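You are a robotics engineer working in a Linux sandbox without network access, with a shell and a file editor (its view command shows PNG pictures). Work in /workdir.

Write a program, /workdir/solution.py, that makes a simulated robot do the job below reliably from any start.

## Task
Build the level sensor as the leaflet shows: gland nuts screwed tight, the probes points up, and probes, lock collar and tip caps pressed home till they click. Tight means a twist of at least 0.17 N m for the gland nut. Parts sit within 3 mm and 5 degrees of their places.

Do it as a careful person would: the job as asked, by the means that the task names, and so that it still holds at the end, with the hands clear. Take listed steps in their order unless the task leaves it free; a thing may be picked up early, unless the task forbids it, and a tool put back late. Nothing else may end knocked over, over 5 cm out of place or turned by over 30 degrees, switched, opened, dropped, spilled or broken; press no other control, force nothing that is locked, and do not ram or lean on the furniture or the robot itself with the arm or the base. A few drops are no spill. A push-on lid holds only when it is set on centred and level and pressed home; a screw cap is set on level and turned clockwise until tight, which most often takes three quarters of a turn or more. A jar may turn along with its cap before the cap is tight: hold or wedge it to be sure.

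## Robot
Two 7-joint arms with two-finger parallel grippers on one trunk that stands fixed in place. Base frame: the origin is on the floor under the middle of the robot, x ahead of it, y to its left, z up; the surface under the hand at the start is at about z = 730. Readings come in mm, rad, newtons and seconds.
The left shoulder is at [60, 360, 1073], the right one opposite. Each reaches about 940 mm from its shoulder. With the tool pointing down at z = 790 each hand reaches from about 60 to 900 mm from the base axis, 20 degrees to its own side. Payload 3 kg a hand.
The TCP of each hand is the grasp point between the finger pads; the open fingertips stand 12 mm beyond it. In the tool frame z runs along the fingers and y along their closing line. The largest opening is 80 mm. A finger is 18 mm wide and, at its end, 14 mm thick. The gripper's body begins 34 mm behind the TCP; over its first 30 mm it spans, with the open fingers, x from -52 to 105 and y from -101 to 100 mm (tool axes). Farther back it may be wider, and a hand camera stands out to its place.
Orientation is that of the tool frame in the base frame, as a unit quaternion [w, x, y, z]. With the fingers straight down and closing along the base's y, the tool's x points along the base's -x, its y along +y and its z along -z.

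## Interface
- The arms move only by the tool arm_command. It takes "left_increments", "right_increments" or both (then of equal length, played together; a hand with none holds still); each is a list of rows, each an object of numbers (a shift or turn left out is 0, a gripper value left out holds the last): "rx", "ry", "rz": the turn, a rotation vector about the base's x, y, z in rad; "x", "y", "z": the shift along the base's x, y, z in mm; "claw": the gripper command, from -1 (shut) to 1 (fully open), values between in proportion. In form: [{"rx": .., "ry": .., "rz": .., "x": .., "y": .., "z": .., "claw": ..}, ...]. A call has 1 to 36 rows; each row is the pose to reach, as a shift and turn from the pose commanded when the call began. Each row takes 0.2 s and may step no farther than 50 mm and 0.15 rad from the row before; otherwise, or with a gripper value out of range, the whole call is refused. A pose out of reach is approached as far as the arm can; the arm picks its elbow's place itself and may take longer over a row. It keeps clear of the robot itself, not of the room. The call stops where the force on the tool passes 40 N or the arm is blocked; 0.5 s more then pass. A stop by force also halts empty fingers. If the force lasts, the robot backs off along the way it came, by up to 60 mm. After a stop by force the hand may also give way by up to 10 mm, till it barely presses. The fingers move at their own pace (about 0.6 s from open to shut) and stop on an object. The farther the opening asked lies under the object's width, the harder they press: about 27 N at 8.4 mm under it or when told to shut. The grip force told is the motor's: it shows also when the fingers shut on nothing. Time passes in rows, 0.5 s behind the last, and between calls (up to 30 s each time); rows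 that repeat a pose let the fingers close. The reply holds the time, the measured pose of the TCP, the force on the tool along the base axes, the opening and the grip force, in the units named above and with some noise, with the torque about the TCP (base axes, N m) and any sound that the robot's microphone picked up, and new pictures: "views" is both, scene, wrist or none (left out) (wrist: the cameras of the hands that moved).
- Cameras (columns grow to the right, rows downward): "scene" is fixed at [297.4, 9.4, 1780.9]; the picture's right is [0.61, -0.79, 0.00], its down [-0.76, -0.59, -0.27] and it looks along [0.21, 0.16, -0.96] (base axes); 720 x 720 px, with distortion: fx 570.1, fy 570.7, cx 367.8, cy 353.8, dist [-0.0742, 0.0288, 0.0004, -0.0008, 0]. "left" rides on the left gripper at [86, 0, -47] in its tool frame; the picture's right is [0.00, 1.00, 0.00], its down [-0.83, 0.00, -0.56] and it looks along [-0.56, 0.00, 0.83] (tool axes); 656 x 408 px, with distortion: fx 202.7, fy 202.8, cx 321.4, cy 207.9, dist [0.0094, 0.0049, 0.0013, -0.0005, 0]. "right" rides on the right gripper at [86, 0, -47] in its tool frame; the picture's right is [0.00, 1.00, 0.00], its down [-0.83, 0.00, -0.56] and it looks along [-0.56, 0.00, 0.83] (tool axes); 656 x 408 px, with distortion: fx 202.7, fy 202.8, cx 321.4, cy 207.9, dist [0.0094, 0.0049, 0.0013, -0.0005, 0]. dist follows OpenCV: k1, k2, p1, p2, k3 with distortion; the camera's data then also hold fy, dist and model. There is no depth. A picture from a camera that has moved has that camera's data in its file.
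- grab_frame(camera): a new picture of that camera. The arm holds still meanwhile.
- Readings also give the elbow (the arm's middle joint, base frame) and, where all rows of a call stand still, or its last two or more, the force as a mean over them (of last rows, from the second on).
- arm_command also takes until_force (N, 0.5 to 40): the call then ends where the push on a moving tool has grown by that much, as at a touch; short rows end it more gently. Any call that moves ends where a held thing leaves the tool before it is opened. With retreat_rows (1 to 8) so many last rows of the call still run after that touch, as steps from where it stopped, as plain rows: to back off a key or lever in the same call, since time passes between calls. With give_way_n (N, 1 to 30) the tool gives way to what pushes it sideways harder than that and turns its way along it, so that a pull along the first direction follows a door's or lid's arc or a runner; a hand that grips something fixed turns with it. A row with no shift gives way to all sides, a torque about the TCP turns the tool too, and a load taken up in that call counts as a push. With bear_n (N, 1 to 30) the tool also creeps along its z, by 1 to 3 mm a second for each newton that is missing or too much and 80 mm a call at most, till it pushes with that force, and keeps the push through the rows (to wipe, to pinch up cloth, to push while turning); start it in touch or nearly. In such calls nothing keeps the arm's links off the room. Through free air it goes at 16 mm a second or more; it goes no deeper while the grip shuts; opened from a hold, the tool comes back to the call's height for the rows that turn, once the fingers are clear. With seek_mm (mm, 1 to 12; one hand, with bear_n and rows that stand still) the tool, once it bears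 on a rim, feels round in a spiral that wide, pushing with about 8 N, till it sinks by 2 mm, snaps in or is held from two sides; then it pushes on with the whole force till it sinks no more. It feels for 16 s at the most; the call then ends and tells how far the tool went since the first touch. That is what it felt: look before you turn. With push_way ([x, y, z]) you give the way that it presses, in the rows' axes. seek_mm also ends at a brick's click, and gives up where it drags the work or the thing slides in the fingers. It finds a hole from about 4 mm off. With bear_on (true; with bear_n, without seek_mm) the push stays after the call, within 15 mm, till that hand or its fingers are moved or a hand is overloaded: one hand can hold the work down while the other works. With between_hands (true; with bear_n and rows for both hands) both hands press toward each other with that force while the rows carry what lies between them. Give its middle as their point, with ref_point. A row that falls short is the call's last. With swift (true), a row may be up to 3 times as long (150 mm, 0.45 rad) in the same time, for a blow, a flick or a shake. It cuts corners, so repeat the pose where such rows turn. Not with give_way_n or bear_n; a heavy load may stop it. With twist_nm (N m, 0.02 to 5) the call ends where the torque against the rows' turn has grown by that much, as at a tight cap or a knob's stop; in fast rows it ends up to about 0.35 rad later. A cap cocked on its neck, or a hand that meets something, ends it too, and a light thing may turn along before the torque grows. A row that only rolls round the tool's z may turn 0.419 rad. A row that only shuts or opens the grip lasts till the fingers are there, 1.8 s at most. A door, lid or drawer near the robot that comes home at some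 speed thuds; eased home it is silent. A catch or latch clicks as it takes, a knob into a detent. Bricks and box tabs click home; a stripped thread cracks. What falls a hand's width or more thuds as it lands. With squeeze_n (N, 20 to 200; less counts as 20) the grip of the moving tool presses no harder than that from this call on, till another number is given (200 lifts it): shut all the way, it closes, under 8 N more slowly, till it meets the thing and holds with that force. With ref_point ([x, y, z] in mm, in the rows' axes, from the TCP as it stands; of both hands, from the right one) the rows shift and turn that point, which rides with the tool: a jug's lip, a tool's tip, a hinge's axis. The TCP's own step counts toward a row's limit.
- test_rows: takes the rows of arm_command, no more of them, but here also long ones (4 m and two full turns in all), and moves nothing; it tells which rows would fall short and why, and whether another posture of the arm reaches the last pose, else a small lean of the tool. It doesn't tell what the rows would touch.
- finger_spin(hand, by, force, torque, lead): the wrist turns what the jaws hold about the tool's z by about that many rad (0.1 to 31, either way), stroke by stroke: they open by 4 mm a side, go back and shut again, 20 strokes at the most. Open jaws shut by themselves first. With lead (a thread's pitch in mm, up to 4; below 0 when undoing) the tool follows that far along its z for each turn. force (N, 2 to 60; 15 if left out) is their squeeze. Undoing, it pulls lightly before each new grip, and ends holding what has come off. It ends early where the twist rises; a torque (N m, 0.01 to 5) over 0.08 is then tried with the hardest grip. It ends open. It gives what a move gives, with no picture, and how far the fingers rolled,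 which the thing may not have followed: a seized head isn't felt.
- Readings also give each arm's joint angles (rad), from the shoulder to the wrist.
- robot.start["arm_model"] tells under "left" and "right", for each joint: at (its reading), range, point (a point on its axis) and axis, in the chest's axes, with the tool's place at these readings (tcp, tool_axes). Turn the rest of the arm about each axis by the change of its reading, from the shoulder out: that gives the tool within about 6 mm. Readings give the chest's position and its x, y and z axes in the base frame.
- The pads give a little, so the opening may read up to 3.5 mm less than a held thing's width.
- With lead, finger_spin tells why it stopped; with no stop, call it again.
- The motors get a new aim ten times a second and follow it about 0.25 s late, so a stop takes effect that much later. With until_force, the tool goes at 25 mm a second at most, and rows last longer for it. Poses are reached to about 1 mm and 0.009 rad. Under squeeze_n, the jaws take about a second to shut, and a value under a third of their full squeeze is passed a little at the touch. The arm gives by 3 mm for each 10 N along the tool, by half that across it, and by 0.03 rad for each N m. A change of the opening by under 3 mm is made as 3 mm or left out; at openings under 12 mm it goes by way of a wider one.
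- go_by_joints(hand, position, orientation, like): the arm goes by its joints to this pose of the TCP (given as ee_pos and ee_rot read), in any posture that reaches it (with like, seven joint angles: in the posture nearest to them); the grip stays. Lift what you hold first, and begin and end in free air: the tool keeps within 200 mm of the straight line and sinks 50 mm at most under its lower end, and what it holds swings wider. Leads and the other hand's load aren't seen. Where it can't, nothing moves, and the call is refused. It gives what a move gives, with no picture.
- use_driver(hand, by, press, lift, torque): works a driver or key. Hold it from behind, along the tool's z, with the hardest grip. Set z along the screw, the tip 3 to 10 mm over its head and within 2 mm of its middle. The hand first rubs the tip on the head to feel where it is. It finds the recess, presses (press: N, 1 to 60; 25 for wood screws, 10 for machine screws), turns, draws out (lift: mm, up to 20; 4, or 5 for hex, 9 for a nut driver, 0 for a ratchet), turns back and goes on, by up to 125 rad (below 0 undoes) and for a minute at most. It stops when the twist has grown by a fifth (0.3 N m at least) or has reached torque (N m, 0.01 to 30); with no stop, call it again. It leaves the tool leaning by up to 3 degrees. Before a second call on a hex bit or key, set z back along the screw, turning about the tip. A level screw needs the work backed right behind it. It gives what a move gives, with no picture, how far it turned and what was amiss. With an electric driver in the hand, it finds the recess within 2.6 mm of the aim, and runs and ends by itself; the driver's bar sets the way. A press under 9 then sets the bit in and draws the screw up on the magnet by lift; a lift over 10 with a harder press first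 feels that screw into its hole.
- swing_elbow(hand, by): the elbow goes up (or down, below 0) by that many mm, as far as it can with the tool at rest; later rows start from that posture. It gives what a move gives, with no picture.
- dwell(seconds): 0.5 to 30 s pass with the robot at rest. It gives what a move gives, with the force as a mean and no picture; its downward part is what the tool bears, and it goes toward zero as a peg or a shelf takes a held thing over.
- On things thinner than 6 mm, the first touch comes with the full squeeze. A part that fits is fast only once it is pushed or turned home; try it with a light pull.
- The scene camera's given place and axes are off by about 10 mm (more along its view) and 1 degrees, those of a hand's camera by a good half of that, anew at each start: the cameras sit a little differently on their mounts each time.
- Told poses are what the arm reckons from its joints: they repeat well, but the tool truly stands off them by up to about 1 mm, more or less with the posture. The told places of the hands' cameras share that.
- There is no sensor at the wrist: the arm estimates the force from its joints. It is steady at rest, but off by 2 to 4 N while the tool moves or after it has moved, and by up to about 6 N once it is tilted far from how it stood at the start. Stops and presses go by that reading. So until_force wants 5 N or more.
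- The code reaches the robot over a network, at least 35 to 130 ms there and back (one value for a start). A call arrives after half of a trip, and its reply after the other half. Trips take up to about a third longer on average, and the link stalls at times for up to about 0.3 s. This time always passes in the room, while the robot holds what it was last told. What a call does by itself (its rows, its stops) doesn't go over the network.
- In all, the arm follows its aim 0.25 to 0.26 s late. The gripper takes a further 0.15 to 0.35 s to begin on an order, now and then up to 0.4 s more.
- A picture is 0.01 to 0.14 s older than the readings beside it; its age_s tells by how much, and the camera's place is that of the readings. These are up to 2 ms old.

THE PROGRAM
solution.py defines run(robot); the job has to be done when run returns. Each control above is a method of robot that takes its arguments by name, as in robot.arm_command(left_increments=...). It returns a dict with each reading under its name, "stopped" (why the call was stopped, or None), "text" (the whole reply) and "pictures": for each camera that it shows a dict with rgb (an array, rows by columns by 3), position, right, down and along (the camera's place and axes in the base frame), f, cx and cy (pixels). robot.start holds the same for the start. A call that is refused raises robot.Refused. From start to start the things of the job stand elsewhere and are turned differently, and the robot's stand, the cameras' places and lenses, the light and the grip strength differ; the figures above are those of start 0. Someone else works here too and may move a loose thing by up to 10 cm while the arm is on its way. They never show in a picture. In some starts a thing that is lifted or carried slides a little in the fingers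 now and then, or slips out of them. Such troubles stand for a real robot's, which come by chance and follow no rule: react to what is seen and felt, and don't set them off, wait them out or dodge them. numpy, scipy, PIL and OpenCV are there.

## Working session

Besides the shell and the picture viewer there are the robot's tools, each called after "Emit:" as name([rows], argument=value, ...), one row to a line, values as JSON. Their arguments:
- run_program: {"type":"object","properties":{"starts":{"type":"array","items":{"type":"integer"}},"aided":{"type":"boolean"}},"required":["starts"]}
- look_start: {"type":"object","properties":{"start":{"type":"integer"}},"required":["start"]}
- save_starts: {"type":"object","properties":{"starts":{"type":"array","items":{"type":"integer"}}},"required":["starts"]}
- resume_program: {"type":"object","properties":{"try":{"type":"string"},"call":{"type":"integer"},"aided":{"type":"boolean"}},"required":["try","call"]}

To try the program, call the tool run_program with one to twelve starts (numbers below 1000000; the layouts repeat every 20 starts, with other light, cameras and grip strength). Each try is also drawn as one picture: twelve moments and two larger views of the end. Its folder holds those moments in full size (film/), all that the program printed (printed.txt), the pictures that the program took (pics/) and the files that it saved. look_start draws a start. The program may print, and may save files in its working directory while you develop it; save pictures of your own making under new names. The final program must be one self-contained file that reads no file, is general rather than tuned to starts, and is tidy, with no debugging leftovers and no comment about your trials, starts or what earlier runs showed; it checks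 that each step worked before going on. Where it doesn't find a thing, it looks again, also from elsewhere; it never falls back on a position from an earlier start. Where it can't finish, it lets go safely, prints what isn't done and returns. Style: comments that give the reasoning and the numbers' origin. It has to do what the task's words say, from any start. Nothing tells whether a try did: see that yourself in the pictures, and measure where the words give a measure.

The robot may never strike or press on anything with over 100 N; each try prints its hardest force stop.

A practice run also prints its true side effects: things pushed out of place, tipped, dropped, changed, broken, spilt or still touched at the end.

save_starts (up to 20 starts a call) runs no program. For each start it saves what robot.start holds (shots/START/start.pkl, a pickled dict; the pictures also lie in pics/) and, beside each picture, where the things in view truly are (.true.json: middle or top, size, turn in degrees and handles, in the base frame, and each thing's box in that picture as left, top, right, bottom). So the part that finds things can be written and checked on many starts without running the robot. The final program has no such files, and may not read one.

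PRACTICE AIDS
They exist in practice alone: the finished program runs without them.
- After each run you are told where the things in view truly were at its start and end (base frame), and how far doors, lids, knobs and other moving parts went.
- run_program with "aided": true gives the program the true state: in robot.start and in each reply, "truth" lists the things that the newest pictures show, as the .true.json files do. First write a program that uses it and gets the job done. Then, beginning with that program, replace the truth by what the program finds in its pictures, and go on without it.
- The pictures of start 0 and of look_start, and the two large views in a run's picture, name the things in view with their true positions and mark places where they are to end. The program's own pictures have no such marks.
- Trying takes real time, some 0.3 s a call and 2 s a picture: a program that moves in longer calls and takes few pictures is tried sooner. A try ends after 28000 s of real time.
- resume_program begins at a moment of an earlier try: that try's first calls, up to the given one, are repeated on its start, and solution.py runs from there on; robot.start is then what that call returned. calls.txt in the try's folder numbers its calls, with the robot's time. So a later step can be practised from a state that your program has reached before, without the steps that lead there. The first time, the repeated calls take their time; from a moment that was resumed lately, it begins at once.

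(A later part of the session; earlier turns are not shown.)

View /workdir/tmp/a.png

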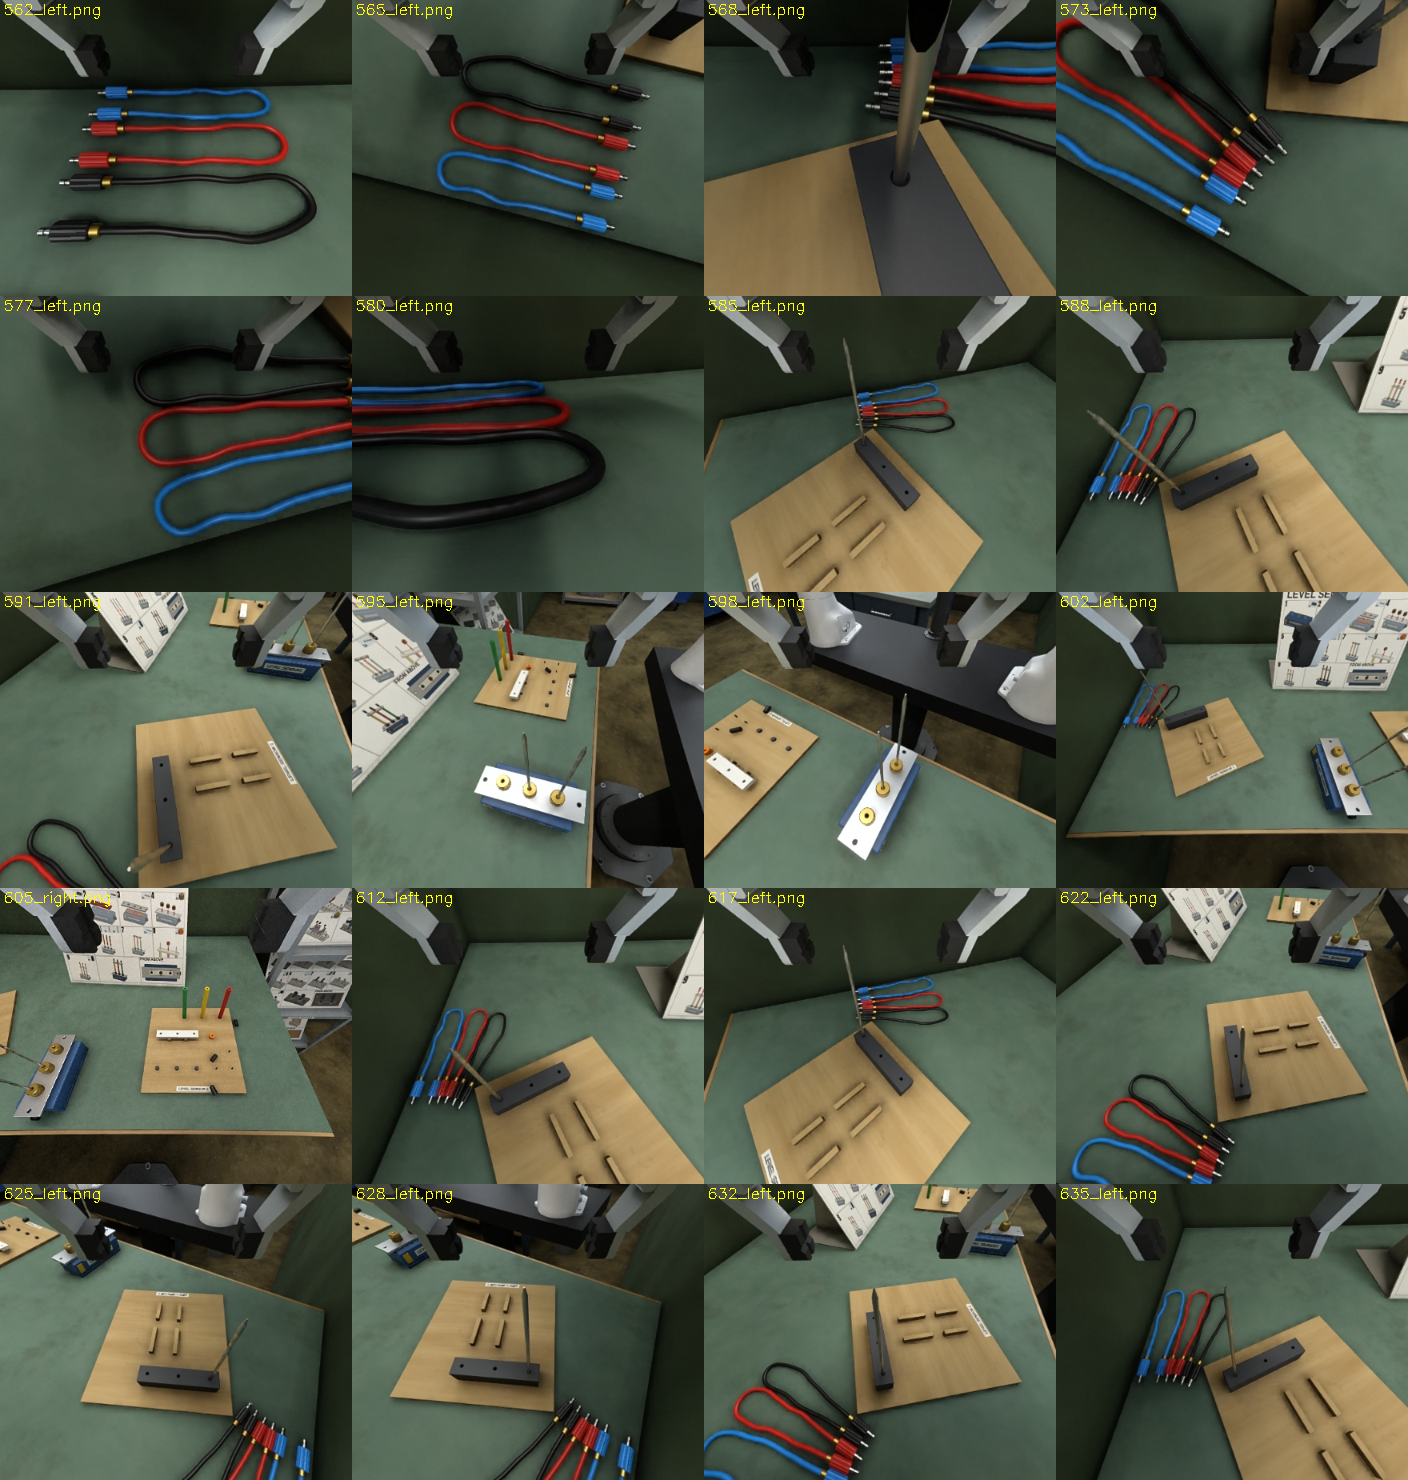

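```bash
cd /workdir && cmp solution.py tmp/final_035.py && echo same && wc -l solution.py && ls src
```

```text
same
2242 solution.py
00_head.py
10_geometry.py
20_sight.py
30_things.py
40_scene.py
50_hand.py
60_survey.py
65_work.py
68_holds.py
70_job.py
```

```bash
cd /workdir && grep -n "^def \|^class \|    def " solution.py | head -200
```

```text
29:def pose_of(place, rotation=np.eye(3)):
35:def frame(place=(0, 0, 0), yaw=0., tilt=0., roll=0.):
42:def nudge(step):
47:def inverse(pose):
51:def carry(pose, points):
55:def unit(vectors):
59:def bearing(vector):
63:def heading(yaw):
67:def tilt_of(pose):
71:def wrap(angle, period=360):
75:def apart(a, b):
80:def spread(low, high, step):
84:def block(xs, ys, zs, step=1e9):
90:def slab(length, width, zs, at=(0, 0), step=1e9):
94:def lathe(profile, at=(0, 0), sides=20):
101:def rod(radius, zs, at=(0, 0), sides=12):
105:class Stance(namedtuple('Stance', 'place yaw lean roll', defaults=(0., 0.))):
110:    def of(tool):
115:    def pose(self):
118:    def shifted(self, step):
121:    def raised(self, by):
125:def path_through(stances, shift, turn):
141:def ramp(value, none, full):
145:def hue_near(view, red, blue, red_reach, blue_reach):
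150:def glint(view):
156:def black(view):
193:class Lens:
196:    def __init__(self, picture):
205:class View:
208:    def __init__(self, picture, lens, tool, gap):
215:    def balance(self):
221:    def look(self, material):
226:    def colours(self, pixels):
229:    def camera(self, mount=None):
232:    def project(self, points, mount=None):
237:    def paint(self, mask, points, value, rim=0):
244:    def clear_of(self, pieces=(), fingers=True):
255:def sample(image, pixels):
259:def likeness(material, points, views, masks, unseen=0.):
274:def trace(view, mask, pixels, material, reach):
308:def adjust(outlines, doubt, views, masks, reaches=(6, 3, 2, 2)):
319:        def misses(scaled):
336:class Chart:
339:    def __init__(self, middle, reach, step):
344:    def of(self, material, height, views, masks, unseen=0.):
349:    def cover(self, layer, yaw, length, width, ahead=0.):
358:    def patch(self, layer, yaw, length, width, rim):
364:    def peaks(self, score, yaws, spacing, count=1):
375:def finger_boxes(gap):
393:class Shape:
398:    def __init__(self, name, solids, holes=(), hold=0., reversible=False):
410:def turned(name, material, profile, holes, hold, reversible=False):
414:def bar(name, material, length, width, height, bore, hold):
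419:def board(name, fittings):
423:def ribs(x, y, length):
427:def pins(radius, height, places, material='black'):
460:class Seat(namedtuple('Seat', 'shape stud foot mouth fastening')):
464:    def __str__(self):
481:class Part:
484:    def __init__(self, shape, pose):
491:    def foot(self):
495:    def axis(self):
499:    def middle(self):
503:    def stands_tall(self):
507:    def solids(self):
510:    def contains(self, point, margin=0.):
514:    def end_for_end(self):
517:    def outlines_from(self, view):
530:def resting(shape, place, ground, yaw, tilt=0.):
545:class Scene:
546:    def __init__(self):
551:    def lose(self, part):
556:    def regain(self, part, pose):
561:    def move_board(self, plank, pose):
569:    def within_room(self, points):
575:    def ground(self, without=()):
581:    def on_table(self, points, inset=8):
585:    def solids(self, without=()):
590:    def relief(self, margin, without=()):
595:    def masks(self, part, views, without=()):
603:    def fit(self, part, views, doubt, masks=None, pivot=None, reaches=(6, 3, 2, 2)):
611:        def outlines(x, view):
619:    def slots(self, plank):
623:    def discover(self, shape, middle, reach, views, count):
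641:    def spots(self, shape, middle, reach, views, count, without=()):
666:    def hunt(self, shape, middle, reach, views, masks, count, without):
676:        def colour(points):
680:        def merit(places, turns):
716:    def best(self, guesses, views, without=()):
750:        def sunk(fit):
758:def hides(solid, part, eye):
770:def on_brink(probe, ground):
778:def contrast(part, views, masks):
791:def streak(part, views, masks):
807:def by_its_ends(probe, views, masks):
833:class Relief:
839:    def __init__(self, solids, margin):
846:    def at(self, points):
850:    def depth_of(self, points):
862:def finger_points(gap):
866:class Clearance:
870:    def __init__(self, scene, margin, without=(), hand=None):
874:    def lift(self, stance, gaps, load=()):
884:class Mishap(Exception):
890:class NoWay(Mishap):
894:class NotFound(Mishap):
900:class Stopped(Mishap):
906:class Link:
909:    def __init__(self, robot):
912:    def call(self, control, **arguments):
927:class Hand:
932:    def __init__(self, link, scene, side):
946:    def tool(self):
951:    def gap(self):
955:    def push(self):
959:    def stance(self):
963:    def load_points(self):
966:    def twist(self, stance):
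970:    def wound(self, stance):
974:    def posture(self, stance):
988:    def forearm_points(self, stance):
994:    def strain(self, stance):
1007:    def rows(self, path):
1017:    def send(self, rows, **options):
1035:    def shut_on(self, width):
1038:    def claw(self, gap):
1042:    def open(self, gap):
1047:    def take(self, part, width):
1057:    def regrip(self, pose):
1061:    def release(self):
1065:    def follow(self, *stances, pace=40.):
1077:    def move(self, stance, pace):
1081:    def settle(self, miss):
1087:    def rise(self, by):
1091:    def lower(self, by, force, pace=4.):
1095:    def route(self, goal, gap, room, floor):
1122:    def reaches(self, way, ends):
1127:    def travel(self, choices, untangled=False):
1148:    def descend(self, goal, room):
1158:    def raise_elbow(self, allowed):
1165:    def unwind(self):
1171:    def untangle(self):
1180:    def park(self):
1184:    def look(self):
1188:    def look_round(self, target, count, rise=25., without=(), best_slant=30.):
1206:            def further_cost(yaw):
1219:def balance_white(view):
1231:def find_boards(views):
1242:def find_leaflet(scene, views):
1247:    def score(yaw):
1264:def calibrate(plank, views):
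1270:    def board_alone(step, view):
1274:    def with_pads(step, view):
1291:def with_gland_ahead(head, views):
1309:class Tabletop:
1312:    def __init__(self, scene, views, head):
1323:    def room(self, without):
1329:    def distance(self, place):
1332:    def least_along(self, layer, yaw, length):
1341:class Crew:
1344:    def __init__(self, robot):
1352:    def turn_to(self, hand):
1357:    def hand_for(self, place):
1363:    def elsewhere(self):
1367:    def overlook(self):
1375:    def survey(self):
1404:    def check_boards(self):
1413:    def search(self, part, where):
1435:    def examine(self, part):
1462:class Work:
1463:    def __init__(self, link, scene, head):
1472:    def parts(self):
1476:    def clicked(self):
1480:    def loose(self):
1483:    def next_seat(self):
1492:    def move(self, pose):
1498:    def fit_from(self, pose, views):
1502:    def track(self, views):
1514:    def find_again(self, hand):
1526:    def mouth(self, seat):
1530:    def home(self, seat):
1533:    def is_in(self, part, seat):
1538:    def is_home(self, part, seat):
1542:    def found_in(self, seat, views):
1574:def line(start, end):
1578:def pads_at(place, stance):
1582:def holds_on_bar(part):
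1594:def holds_on_round(part):
1619:def holds_near(holds, count, shape, chance):
1629:def bite(stance, touch):
1635:def meets_palm(stance, part):
1640:def upright_lean(grip):
1644:def carrying(grip, pose, yaw):
1650:def least(choices):
1664:def next_try(misses, reach, doubt):
1674:class Job:
1675:    def __init__(self, robot):
1686:    def hand(self):
1689:    def persist(self, step, *arguments):
1702:    def take_stock(self):
```

```bash
cd /workdir && sed -n 1184,1216p solution.py && sed -n 1341,1460p solution.py
```

```text
    def look(self):
        picture = self.link.robot.grab_frame(camera=self.side)['pictures'][self.side]
        return View(picture, self.lens, self.tool, self.gap)

    def look_round(self, target, count, rise=25., without=(), best_slant=30.):
        """Pictures of a place from different sides, as near as the surroundings allow. `rise` is the
        least height of the TCP over it. A slant of 30 degrees shows top and side, in the picture's middle."""
        gap, load = self.gap if self.load else self.WIDE, self.load_points
        room = Clearance(self.scene, self.margin, [self.load], self)
        blocking, choices = self.scene.relief(2, [self.load, *without]), []
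        for yaw, ahead, lean in itertools.product(range(0, 360, 15), (130, 70, 25, -20, -70), (0, -25, 35)):
            stance = Stance(target + heading(yaw) * ahead + UP * rise, yaw, lean)   # leaning, the hand reaches further
            stance = self.wound(stance.raised(max(room.lift(stance, [gap], load) + 9, 0)))
            sight = carry(stance.pose, (86, 0, -47)) - target
            slant = np.degrees(np.arctan2(-sight @ heading(yaw), sight[2]))
            hidden = blocking.depth_of(target + np.linspace(0.15, 1, 60)[:, None] * sight) > 0
            if -5 < slant + lean < 72:   # the picture's height
                cost = 0.3 * np.linalg.norm(sight) + abs(slant - best_slant) + 80 * hidden + 70 * bool(lean)
                choices.append(Choice(cost + self.strain(stance), stance, gap=gap))

        views, yaws = [], []
        for _ in range(count):
            def further_cost(yaw):
                alike = sum(max(75 - abs(wrap(yaw - used)), 0) for used in yaws)
                return 1.5 * alike + 0.1 * abs(yaw - self.stance.yaw)
            chosen = self.travel([each._replace(cost=each.cost + further_cost(each.stance.yaw)) for each in choices])
            yaws.append(chosen.stance.yaw)
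            views.append(self.look())
        return views


# ---------------------------------------------------------------------------
# Taking stock: cameras, boards, leaflet and loose parts.
class Crew:
    """Both hands with their cameras. It finds things, and keeps the scene up to date."""

    def __init__(self, robot):
        self.link, self.scene = Link(robot), Scene()
        self.hands = self.left, self.right = [Hand(self.link, self.scene, side) for side in ('left', 'right')]
        self.hand = self.left   # only one hand is over the table at a time
        self.tabletop = None
        self.measured = None    # the part last examined, while no hand has gone for it
        self.overlooks = 0

    def turn_to(self, hand):
        self.hand = hand
        (self.right if hand is self.left else self.left).park()
        return hand

    def hand_for(self, place):
        """The nearer hand; the right one takes a wider share, as the boards stand left of the middle."""
        to_left, to_right = (apart(place, hand.shoulder) for hand in self.hands)
        return self.right if to_right < to_left + 90 * (to_right < 760) else self.left

    @property
    def elsewhere(self):
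        """A shift that makes each new search look from other places."""
        return 50 * heading(100 * self.overlooks) * (self.overlooks > 1)

    def overlook(self):
        """A picture from each hand, high over its half of the table."""
        self.overlooks, views = self.overlooks + 1, []
        for hand, y in sorted(zip(self.hands, (420, -130)), key=lambda pair: pair[0] is not self.hand):
            hand.travel([Choice(0, Stance(self.elsewhere + (400, y, 1110), 0), gap=Hand.WIDE)])
            views.append(hand.look())
        return views

    def survey(self):
        """Calibrate the cameras and take stock. Returns the sensor head."""
        scene = self.scene
        scene.boards, scene.parts, scene.astray = [], [], []
        overviews = self.overlook()
        for view in overviews:
            balance_white(view)
        scene.boards = find_boards(overviews)
        scene.parts = [find_leaflet(scene, overviews)]

        views = overviews[:]
        for hand, plank in zip((self.right, self.left), scene.boards[::-1]):
            scene.parts += scene.slots(plank)
            close = self.turn_to(hand).look_round(plank.middle, 4, 160 + 15 * self.overlooks, scene.parts + [plank])
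            scene.move_board(plank, calibrate(plank, close))
            hand.margin = 12.
            views += close
            for shape, count in ((NUT, 3), (COLLAR, 1), (CAP, 3)) if plank.shape is SLEEVE_BOARD else ():
                found = scene.discover(shape, plank.middle, 240, close, count)
                scene.parts += found
                scene.astray += [Part(shape, plank.pose) for _ in range(count - len(found))]
        scene.parts[0] = find_leaflet(scene, overviews)
        for head in scene.discover(HEAD, (scene.boards[0].middle + scene.boards[1].middle) / 2, 400, views, 1):
            scene.parts.append(head)
            self.tabletop = Tabletop(scene, views, head)
            scene.table = self.tabletop.corners
            return head
        raise Mishap('the sensor head is not in sight')

    def check_boards(self):
        """The boards are loose, too."""
        views = self.overlook()
        for plank, rough in zip(self.scene.boards, find_boards(views)):
            fit = self.scene.fit(rough, views, (8, 8, 0, 0, 0, 3), [view.clear_of() for view in views],
                                 reaches=(8, 4, 2, 2))
            if fit.score > SEEN and np.abs(fit.part.solids[0] - plank.solids[0]).max() > 5:
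                self.scene.move_board(plank, fit.part.pose)

    def search(self, part, where):
        """Look for a part that has gone astray: 'nearby', round the place where it was last,
        or from there on 'everywhere'. Tells whether it was found."""
        scene, shape, last, everywhere = self.scene, part.shape, part.pose, where == 'everywhere'
        self.check_boards()
        (front, right), (_, left) = scene.table
        grid = itertools.product((front + 120, front + 360), spread(right + 130, left - 130, 250))
        further = sorted(grid, key=lambda place: apart(place, part.middle)) if everywhere else []
        for place in [part.middle[:2], *further]:
            place = np.array([*place, TABLE + 10]) + self.elsewhere * everywhere
            try:
                views = self.turn_to(self.hand_for(place)).look_round(place, 4, 140 + shape.size / 2, best_slant=18)
            except NoWay:
                continue
            for found in scene.discover(shape, place, 160 + shape.size / 2, views, 2):
                scene.regain(part, found.pose)
                if self.examine(part):
                    return True
                part.pose = last
        part.sought = where
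        return False

    def examine(self, part):
        """Measure from close by how a part lies. Tells whether it is there; if not, it counts as astray."""
        shape, scene, hand = part.shape, self.scene, self.turn_to(self.hand_for(part.middle))
        top = part.middle + UP * part.stands_tall * (shape.height / 2 - 40)
        extent = np.ptp(part.solids[0][:, :2], axis=0).max()
        views = hand.look_round(top, 3 if shape.round else 2, 25 + 30 * part.stands_tall + extent / 3, [part])
        guesses = [part] + sum(scene.spots(shape, part.middle, 30, views, 1, [part]) if shape.small else [], [])
        fit = scene.best(guesses, views, [part])
        moved = apart(fit.part.middle, part.middle)
        there = fit.score > SEEN * (0.75 if moved < 2 else 1) and moved < 35
        if there and shape is PROBE and not fit.part.stands_tall:
            part.pose = fit.part.pose
            for z in (0, PROBE.height):
                views += hand.look_round(carry(part.pose, UP * z), 2, 35, [part])
            fit = by_its_ends(part, views, scene.masks(part, views, [part]))
            there = fit.score > SEEN
        if not there:
            scene.lose(part)
            return False
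        part.pose, self.measured = fit.part.pose, part
        return True


# ---------------------------------------------------------------------------
# The work: the head and all that is threaded onto it.
# ---------------------------------------------------------------------------
```

```bash
cd /workdir && ls -d runs/035* && cat runs/035_start124/printed.txt | head -60; for s in 127 134; do echo == $s; cat runs/035_start$s/printed.txt | head -30; done
```

```text
runs/035_start124
runs/035_start125
runs/035_start126
runs/035_start127
runs/035_start128
runs/035_start129
runs/035_start130
runs/035_start131
runs/035_start132
runs/035_start133
runs/035_start134
runs/035_start135
Trying again: the probe slipped out of the fingers.
The level sensor is built.
== 127
Trying again: the fingers did not shut on the tip cap.
Trying again: the robot refused a move: it found no way there; nothing moved.
The level sensor is built.
== 134
Trying again: the tip cap slipped out of the fingers.
The level sensor is built.
```

```bash
cd /workdir && sed -n 545,882p solution.py
```

```text
class Scene:
    def __init__(self):
        self.boards, self.parts = [], []
        self.astray = []   # parts that were dropped, or weren't seen where they had been
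        self.table = np.array([[-2e3, -2e3], [2e3, 2e3]])   # its near right and far left corner

    def lose(self, part):
        self.parts.remove(part)
        self.astray.append(part)
        part.sought = None

    def regain(self, part, pose):
        self.astray = [other for other in self.astray if other is not part]
        self.parts = [other for other in self.parts if other is not part] + [part]
        part.pose = pose

    def move_board(self, plank, pose):
        """Put a board in another place, along with what stands on it."""
        change = pose @ inverse(plank.pose)
        for part in self.parts + self.astray:
            if (np.abs(carry(inverse(plank.pose), part.middle)[:2]) < (130, 125)).all():
                part.pose = change @ part.pose
        plank.pose = pose

    def within_room(self, points):
        """Walls stand behind and left of the table, and a rack right of its far half."""
        (near, right), far_left = self.table
        in_rack = (points[:, 0] > near + 380) & (points[:, 1] < right)
        return not ((points[:, :2] > far_left - 10).any() or in_rack.any())

    def ground(self, without=()):
        """The relief of all that is broad enough for a part to rest on."""
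        broad = [thing for thing in self.boards + self.parts
                 if not thing.shape.round and thing.shape is not LEAFLET and thing not in without]
        return Relief([thing.solids[0] for thing in broad], 0.5)

    def on_table(self, points, inset=8):
        """The table's near and right edges are light strips, much like a probe."""
        return ((points[..., :2] > self.table[0] + inset) & (points[..., :2] < self.table[1])).all(-1)

    def solids(self, without=()):
        """The convex pieces that block the view. The thin pins don't, and parts may stand on them."""
        return ([solid for each in self.boards for solid in each.solids[1:] if np.ptp(solid[:, 0]) > 5]
                + [solid for part in self.parts if part not in without for solid in part.solids])

    def relief(self, margin, without=()):
        unseen = [part for part in self.astray if part.stands_tall]   # they may well be there all the same
        return Relief([carry(thing.pose, points) for thing in self.boards + self.parts + unseen
                       if thing not in without for points in thing.shape.bulk], margin)

    def masks(self, part, views, without=()):
        """For each view, the pixels where nothing is in front of the part."""
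        solids, masks = self.solids(without), []
        for view in views:
            eye = view.camera()[:3, 3]
            masks.append(view.clear_of([solid for solid in solids if hides(solid, part, eye)]))
        return masks

    def fit(self, part, views, doubt, masks=None, pivot=None, reaches=(6, 3, 2, 2)):
        """Move a copy of the part onto its edges in the views. `doubt` is how far it may
        shift along and turn about the axes of `pivot`; those of the base if left out."""
        masks = masks or self.masks(part, views, [part])
        pivot = frame(part.middle) if pivot is None else pivot
        local = inverse(pivot) @ part.pose
        drawn = {view: part.outlines_from(view) for view in views}

        def outlines(x, view):
            pose = pivot @ nudge(x) @ local
            return [(view.project(carry(pose, points)), material) for points, material in drawn[view]]

        x, on_edges = adjust(outlines, doubt, views, masks, reaches)
        moved = Part(part.shape, pivot @ nudge(x) @ local)
        return Fit(moved, on_edges * np.sqrt((streak if part.shape is PROBE else contrast)(moved, views, masks)))

    def slots(self, plank):
        """The parts as they stand on a board before anything has been taken from it."""
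        return [Part(shape, plank.pose @ frame(place, 90)) for shape, *place in SLOTS[plank.shape]]

    def discover(self, shape, middle, reach, views, count):
        """Up to `count` things of this shape that the scene doesn't hold yet."""
        spots = self.spots(shape, middle, reach, views, 2 * count + 1)
        spots += [[part] for plank in self.boards for part in self.slots(plank)
                  if part.shape is shape and apart(part.middle, middle) < reach]
        if shape is PROBE:   # one that was dropped over a nut may stand in it, 11 mm deeper than the nut's foot
            spots += [[Part(PROBE, frame(nut.foot - 11 * UP))] for nut in self.parts
                      if nut.shape is NUT and nut.foot[2] > TABLE + HEAD.height and apart(nut.foot, middle) < reach]
        found, ground = [], self.ground()
        for part, score in sorted((self.best(guesses, views) for guesses in spots), key=lambda fit: -fit.score):
            known = any(other.contains(part.middle, 5 * (other.shape is shape))
                        for other in self.parts + found if other.shape is not LEAFLET)
            sunk = part.middle[2] < ground.at(part.middle) - 2
            mistaken = shape is PROBE and (on_brink(part, ground) or not self.on_table(part.middle))
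            if score > SEEN and self.on_table(part.middle, -12) and not (known or sunk or mistaken):
                found.append(part)
        return found[:count]

    def spots(self, shape, middle, reach, views, count, without=()):
        """Where the colour of this shape gathers, as lists of the poses that it may have there."""
        alike = [part.solids[0] for part in self.parts if part not in without and part.shape in (shape, LEAFLET)]
        if shape is CAP:
            alike += [solid for plank in self.boards for solid, (_, material) in zip(plank.solids, plank.shape.solids)
                      if material == 'black']
        masks, ground = [view.clear_of(alike) for view in views], self.ground(without)
        if not shape.small and shape is not HEAD:
            return [[part] for part in self.hunt(shape, middle, reach, views, masks, count, without)]

        if shape is HEAD:   # slanting views smear it out; where all of them agree, it is
            chart = Chart(middle, reach, 4)
            layer = np.mean([chart.of('blue', TABLE + z, views, masks) for z in (4, 22, 40)], 0) ** 2
            found = chart.peaks(lambda yaw: chart.cover(layer, yaw, HEAD.length, HEAD.width),
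                                range(0, 180, 5), 15, count)
            return [[resting(HEAD, place, TABLE, yaw)] for score, place, yaw in found if score > 0.12]

        chart = Chart(middle, reach, 2)
        layer = chart.of(shape.material, ground.at(chart.xy) + shape.width / 2, views, masks)
        found = chart.peaks(lambda yaw: chart.patch(layer, yaw, 0.9 * shape.size, 0.9 * shape.width, 6),
                            range(0, 180, 15), 15, count)
        return [[resting(shape, place, ground.at(place), *attitude)
                 for attitude in [(0, 0), (0, 180), *itertools.product(yaw + np.arange(0, 360, 45), (45, 90))]]
                for score, place, yaw in found if score > 0.12]

    def hunt(self, shape, middle, reach, views, masks, count, without):
        """A long thing may lean any way. Lay it through pairs of points that have its colour, and
        let the best of these trials climb to where the colour is on its body and not round it."""
        material, chance = 'glint' if shape is PROBE else shape.material, np.random.default_rng(0)
        rim = np.array([shape.size / 2 + 6, shape.width / 2 + 4, 0])
        body = block((0.48 * -shape.size, 0.48 * shape.size), np.array([-0.3, 0.3]) * shape.width, (0, 0), 9)
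        halo = block(*np.c_[-rim, rim], 9)
        halo, props = halo[(np.abs(halo[:, :2]) > rim[:2] - 0.1).any(1)], self.relief(3, without)
        ground = self.ground(without)

        def colour(points):
            possible = (points[..., 2] > ground.at(points) - 2) & self.on_table(points)
            return np.where(possible, likeness(material, points, views, masks), -0.3)

        def merit(places, turns):
            on, around = (places[:, None] + np.einsum('nij,mj->nmi', turns.as_matrix(), each) for each in (body, halo))
            afloat = (on[..., 2] - props.at(on)).min(1) - shape.width / 2
            return colour(on).mean(1) - likeness(material, around, views, masks).mean(1) - ramp(afloat, 2, 60)

        points = chance.uniform((-reach, -reach, 0), (reach, reach, 1), (1000, 1000, 3)) + (*middle[:2], 0)
        points[..., 2] = ground.at(points) + 0.5 * shape.size * points[..., 2] ** 2   # most of a thing lies low
        points = points.reshape(-1, 3)[np.argsort(-colour(points).ravel())[:1200]]
        first, second = points[chance.integers(len(points), size=(2, 20000))]
        x, y, z = (second - first).T
        turns = Rotation.from_euler('ZYX', np.c_[np.arctan2(y, x), -np.arctan2(z, np.hypot(x, y)),
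                                                 chance.uniform(-1.6, 1.6, len(x))])
        places = (first + second) / 2
        order = np.argsort(-merit(places, turns))
        order = order[np.sort(np.unique(np.round(places[order] / 25), axis=0, return_index=True)[1])[:30]]
        places, turns = places[order], turns[order]
        for scale in np.geomspace(1, 0.15, 12):
            steps = scale * chance.normal(0, (25, 1 + shape.width / 8, 4, 0.5, 0.06, 0.06), (len(order), 60, 6))
            steps *= chance.random(steps.shape) < 0.5
            steps[:, 0], parents = 0, np.repeat(np.arange(len(order)), 60)
            shifts, twists = np.split(steps.reshape(-1, 6), 2, axis=1)
            places = places[parents] + turns[parents].apply(shifts)
            turns = turns[parents] * Rotation.from_rotvec(twists)
            merits = merit(places, turns)
            order = merits.reshape(-1, 60).argmax(1) + 60 * np.arange(len(order))
            places, turns, merits = places[order], turns[order], merits[order]

        found = []
        for index in np.argsort(-merits):
            pose = pose_of(places[index], turns[int(index)].as_matrix())
            pose = pose @ frame(tilt=90) if shape.round else pose @ frame(roll=180 * (pose[2, 2] < 0))
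            part = Part(shape, pose @ frame((0, 0, -shape.height / 2)))
            if merits[index] > 0.15 and all(np.linalg.norm(part.middle - other.middle) > 25 for other in found):
                found.append(part)
        return found[:count]

    def best(self, guesses, views, without=()):
        """The best fit that comes of these guesses at one thing."""
        shape = guesses[0].shape
        masks = self.masks(guesses[0], views, without)
        tipping = 20 if shape.small else 6
        doubt = (4, 4, 4, tipping, tipping, 20)
        if shape is PROBE and guesses[0].stands_tall:   # holder and head keep it upright; lines near it mislead
            guesses = [Part(shape, frame(guess.middle + (x, y, -shape.height / 2)))
                       for guess in guesses for x, y in itertools.product((0, -2.5, 2.5), repeat=2)]
            doubt = (2, 2, 0, 0, 0, 0)
        fits = [self.fit(guess, views, doubt, masks, reaches=(7, 4, 3) if shape.width < 30 else (12, 8, 5, 3))
                for guess in guesses]
        fits = [self.fit(fit.part, views, doubt, masks, reaches=(4, 3, 2, 2))
                for fit in sorted(fits, key=lambda fit: -fit.score)[:3]]
        best = max(fits, key=lambda fit: fit.score)
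        if best.part.stands_tall:
            return best

        # Most things stand or lie level; the pictures have to show it clearly if one doesn't.
        fits = [best]
        if shape.round:
            fits.append(self.fit(best.part.end_for_end(), views, doubt, masks, reaches=(3, 2, 2)))
        ranked, ground = [(fit.score, fit) for fit in fits], self.ground(without)
        props = ground if shape.small else self.relief(0.5, without)
        for part in [fit.part for fit in fits] + (guesses if len(guesses) == 1 else []):
            tilt = 90 * round(tilt_of(part.pose) / 90) if shape.round else 0
            under = props.at(part.middle + (0 if shape.small else 0.6) * (carry(part.pose, shape.skin) - part.middle))
            level = resting(shape, part.middle, under[under < part.middle[2] + 4].max(initial=TABLE),
                            bearing(part.axis if shape.round else part.pose[:, 0]), tilt)
            fit = self.fit(level, views, (3, 3, 0.7, 0, 0, 10), masks, reaches=(4, 3, 2, 2))
            if abs(fit.part.middle[2] - level.middle[2]) < 2.5:
                fit.part.pose[2, 3] = level.pose[2, 3]
            ranked.append((fit.score + ({0: 0.06, 90: 0.04, 180: 0}[tilt] if shape.round else 0.1), fit))

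        def sunk(fit):
            return ground.at(fit.part.middle) + min(shape.width, shape.height) / 2 - fit.part.middle[2]

        best = max(ranked, key=lambda pair: pair[0] - (sunk(pair[1]) > 2))[1]
        best.part.pose[2, 3] += np.clip(sunk(best), 0, 2)
        return best


def hides(solid, part, eye):
    """Whether the solid is in front of the part: it is on the eye's side of the plane that parts them best."""
    own = part.solids[0]
    ring = np.array([heading(yaw) for yaw in range(0, 360, 15)])
    normals = np.vstack([UP, -UP, ring, (ring if part.shape.round else ring[:, ::-1]) @ part.pose[:3, :3].T])
    near, far = (solid @ normals.T).min(0), (own @ normals.T).max(0)
    best = np.argmax(near - far)
    if near[best] - far[best] < -2.5:   # one is threaded through the other
        return np.ptp(solid[:, :2], axis=0).max() > np.ptp(own[:, :2], axis=0).max() and part.shape is not PROBE
    return eye @ normals[best] > far[best]


def on_brink(probe, ground):
    """Whether it lies along the very edge of something. A real one would roll off, but the edge looks like one."""
    axis = carry(probe.pose, np.outer(spread(0, PROBE.height, 5), UP))
    aside = 4 * heading(bearing(probe.axis) + 90)
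    drops = np.array([axis[:, 2] - PROBE.width / 2 - ground.at(axis + side * aside) for side in (-1, 1)])
    return ((drops.max(0) > 4) & (abs(drops.min(0)) < 3)).mean() > 0.4


def contrast(part, views, masks):
    """How much more the part's colour shows on its body than just around it, from 0 to 1."""
    inside, around = [], []
    for view, mask in zip(views, masks):
        zones = np.zeros_like(mask)
        view.paint(zones, part.solids[0], 1, rim=3)
        view.paint(zones, part.solids[0], 2)
        inside.append(view.look(part.shape.material)[zones * mask == 2])
        around.append(view.look(part.shape.material)[zones * mask == 1])
    inside, around = np.concatenate(inside), np.concatenate(around)
    return max(inside.mean() - around.mean(), 0) if len(inside) and len(around) else 0


def streak(part, views, masks):
    """A probe mirrors its surroundings and has no colour of its own. This tells how
    much of it differs in the same way from what is on its left and on its right."""
    axis = carry(part.pose, np.outer(spread(0, part.shape.height - 8, 3), UP))
    differences = []
    for view, mask in zip(views, masks):
        pixels = view.project(axis)
        aside = unit(np.cross(axis - view.camera()[:3, 3], part.axis))
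        aside = view.project(axis + aside * part.shape.width / 2) - pixels
        aside *= 1 + 2 / np.maximum(np.linalg.norm(aside, axis=1), 0.1)[:, None]   # two pixels beyond its edge
        on, left, right = (view.colours(pixels + side * aside) for side in (0, -1, 1))
        differences.append(((on - left) * (on - right)).sum(1)[sample(mask, pixels) > 0])
    differences = np.concatenate(differences)
    return ramp(differences, 20, 150).sum() / max(len(differences), 15)


def by_its_ends(probe, views, masks):
    """Shift a fallen probe lengthwise, and turn it end for end if need be, till its light falls off as it should:
    at once at the foot, over 7.5 mm at the point. Blur spreads the light but keeps its sum. The score is about 1."""
    along, shifts = np.arange(-50, 250, 0.5), np.arange(-40, 40.1, 0.5)
    axis, merits = carry(probe.pose, np.outer(along, UP)), np.zeros((2, len(shifts)))
    for view, mask in zip(views, masks):
        eye = view.camera()[:3, 3]
        aside = unit(np.cross(axis - eye, probe.axis))
        pixels = view.project(axis[:, None] + spread(-6, 6, 0.25)[:, None] * aside[:, None])
        pale = view.colours(pixels)[..., ::2].min(2)
        left, right = pale[:, :4].mean(1), pale[:, -4:].mean(1)
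        light = np.maximum(pale - np.maximum(left, right)[:, None] - 5, 0).sum(1) / 4
        on_plain_ground = (sample(mask, pixels).min(1) > 0) & (np.abs(left - right) < 25) & (left < 150)
        for turned_round, (end, inward) in itertools.product((0, 1), ((0, 1), (PROBE.height, -1))):
            depth = inward * (along - end - shifts[:, None])
            window = on_plain_ground & (np.abs(depth - 4) < 9)
            model = window * ramp(depth, -0.5, 0.5 if (end > 0) == turned_round else 7.5)
            explained, flat = ((each @ light) ** 2 / ((each ** 2).sum(1) + 1e-9) for each in (model, 1. * window))
            merit = -np.log(1.02 - np.maximum(explained - flat, 0) / (window @ light ** 2 - flat + 300))
            sharpness = min(120 / np.linalg.norm(carry(probe.pose, UP * end) - eye), 1) ** 2
            merits[turned_round] += sharpness * (merit + 4 * maximum_filter1d(merit, 13))   # a view may be 3 mm off
    turned_round, index = np.unravel_index(np.argmax(merits), merits.shape)
    moved = Part(PROBE, probe.pose @ frame(UP * shifts[index]))
    return Fit(moved.end_for_end() if turned_round else moved, merits.max() / 60)


class Relief:
    """The height of the things over each mm of the table, widened by a margin. A hand that
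    is above it can also come and go straight up."""

    CORNER, SIZE = np.array([0, -700]), np.array([1200, 1800])

    def __init__(self, solids, margin):
        self.top = np.full(self.SIZE, TABLE, np.float32)
        for solid in sorted(solids, key=lambda solid: solid[:, 2].max()):
            hull = cv2.convexHull(np.round((solid[:, :2] - self.CORNER)[:, ::-1] * 8).astype(np.int32))
            cv2.fillConvexPoly(self.top, hull, solid[:, 2].max(), cv2.LINE_8, 3)
            cv2.polylines(self.top, [hull], True, solid[:, 2].max(), round(2 * margin), cv2.LINE_8, 3)

    def at(self, points):
        cells = np.clip(np.round(points[..., :2] - self.CORNER).astype(int), 0, self.SIZE - 1)
        return self.top[cells[..., 0], cells[..., 1]]

    def depth_of(self, points):
        return np.max(self.at(points) - points[:, 2])


# Palm, plug, camera and wrist in tool axes, as points so close that no probe slips between them.
HAND_BOXES = (((-32, 32), (-103, 103), (-160, -34)), ((-53, -25), (-21, 21), (-110, -44)),
              ((25, 106), (-24, 24), (-110, -34)), ((-60, 60), (-60, 60), (-270, -160)))
HAND_BODY, HAND_CORNERS = (np.vstack([block(*box, step) for box in HAND_BOXES]) for step in (6, 300))
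FOREARM = np.vstack([rod(55, spread(-60, 130, 24), (-back, 0)) for back in (0, 70, 140)])


@lru_cache(maxsize=None)
def finger_points(gap):
    return np.vstack([block(*box, 3) for box in finger_boxes(gap)])


class Clearance:
    """Tells how far a hand has to be raised to be clear of the scene. Its body, which is known less
    well than the fingers, keeps a wider margin, and the arm, which picks its own posture, the widest."""

    def __init__(self, scene, margin, without=(), hand=None):
        self.near, self.wide = (scene.relief(each, without) for each in (margin, margin + min(margin + 1, 6)))
        self.hand, self.widest = hand, hand and scene.relief(min(10 + 8 * margin, 100), without)

    def lift(self, stance, gaps, load=()):
        pose = stance.pose
        points = np.vstack([finger_points(round(gap)) for gap in gaps] + [np.reshape(load, (-1, 3))])
        return max(self.near.depth_of(carry(pose, points)) + 0.7, self.wide.depth_of(carry(pose, HAND_BODY)) + 3,
                   self.widest.depth_of(self.hand.forearm_points(stance)) + 12 if self.hand else -np.inf)

# ---------------------------------------------------------------------------
# The hands.
# ---------------------------------------------------------------------------
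```

```bash
cd /workdir && ls runs/035_start124 && sed -n 555,640p runs/035_start124/calls.txt | cut -c1-200
```

```text
calls.txt
film
film.png
pics
printed.txt
solution.py
555 1164.1 s test_rows
556 1166.1 s arm_command
557 1166.3 s grab_frame
558 1166.8 s test_rows
559 1169.0 s arm_command
560 1170.5 s swing_elbow
561 1171.0 s test_rows
562 1173.4 s arm_command
563 1175.1 s arm_command
564 1175.2 s grab_frame
565 1175.4 s test_rows
566 1176.7 s arm_command
567 1179.7 s arm_command
568 1181.4 s arm_command
569 1181.5 s grab_frame
570 1181.7 s test_rows
571 1183.2 s arm_command
572 1188.4 s arm_command
573 1190.1 s arm_command
574 1190.2 s grab_frame
575 1190.4 s test_rows
576 1193.5 s arm_command
577 1193.6 s grab_frame
578 1197.8 s test_rows
579 1199.0 s arm_command
580 1199.2 s grab_frame
581 1199.3 s test_rows
582 1202.4 s arm_command
583 1202.5 s grab_frame
584 1202.8 s test_rows
585 1205.8 s arm_command
586 1205.9 s grab_frame
587 1206.7 s test_rows
588 1207.6 s arm_command
589 1209.0 s arm_command
590 1210.3 s arm_command
591 1211.5 s arm_command
592 1211.6 s grab_frame
593 1212.7 s arm_command
594 1213.8 s arm_command
595 1214.8 s arm_command
596 1216.7 s arm_command
597 1217.9 s arm_command
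598 1218.2 s test_rows
599 1219.8 s arm_command
600 1224.9 s arm_command
601 1226.1 s arm_command
602 1226.2 s grab_frame
603 1227.3 s arm_command
604 1228.4 s arm_command
605 1229.4 s arm_command
606 1230.5 s arm_command
607 1233.3 s arm_command
608 1234.7 s arm_command
609 1237.8 s arm_command
610 1238.6 s arm_command
611 1240.3 s arm_command
612 1240.8 s test_rows
613 1242.0 s arm_command
614 1243.7 s arm_command
615 1244.9 s arm_command
616 1245.0 s grab_frame
617 1245.2 s test_rows
618 1248.3 s arm_command
619 1248.4 s grab_frame
620 1248.7 s test_rows
621 1251.9 s arm_command
622 1252.4 s test_rows
623 1256.1 s arm_command
624 1256.2 s grab_frame
625 1256.4 s test_rows
626 1259.5 s arm_command
627 1259.6 s grab_frame
628 1260.1 s test_rows
629 1263.2 s arm_command
630 1265.7 s arm_command
631 1265.8 s grab_frame
632 1266.0 s test_rows
633 1266.8 s arm_command
634 1269.9 s arm_command
635 1271.4 s swing_elbow
636 1271.6 s grab_frame
637 1271.8 s test_rows
638 1274.8 s arm_command
639 1276.3 s swing_elbow
640 1277.3 s arm_command
```

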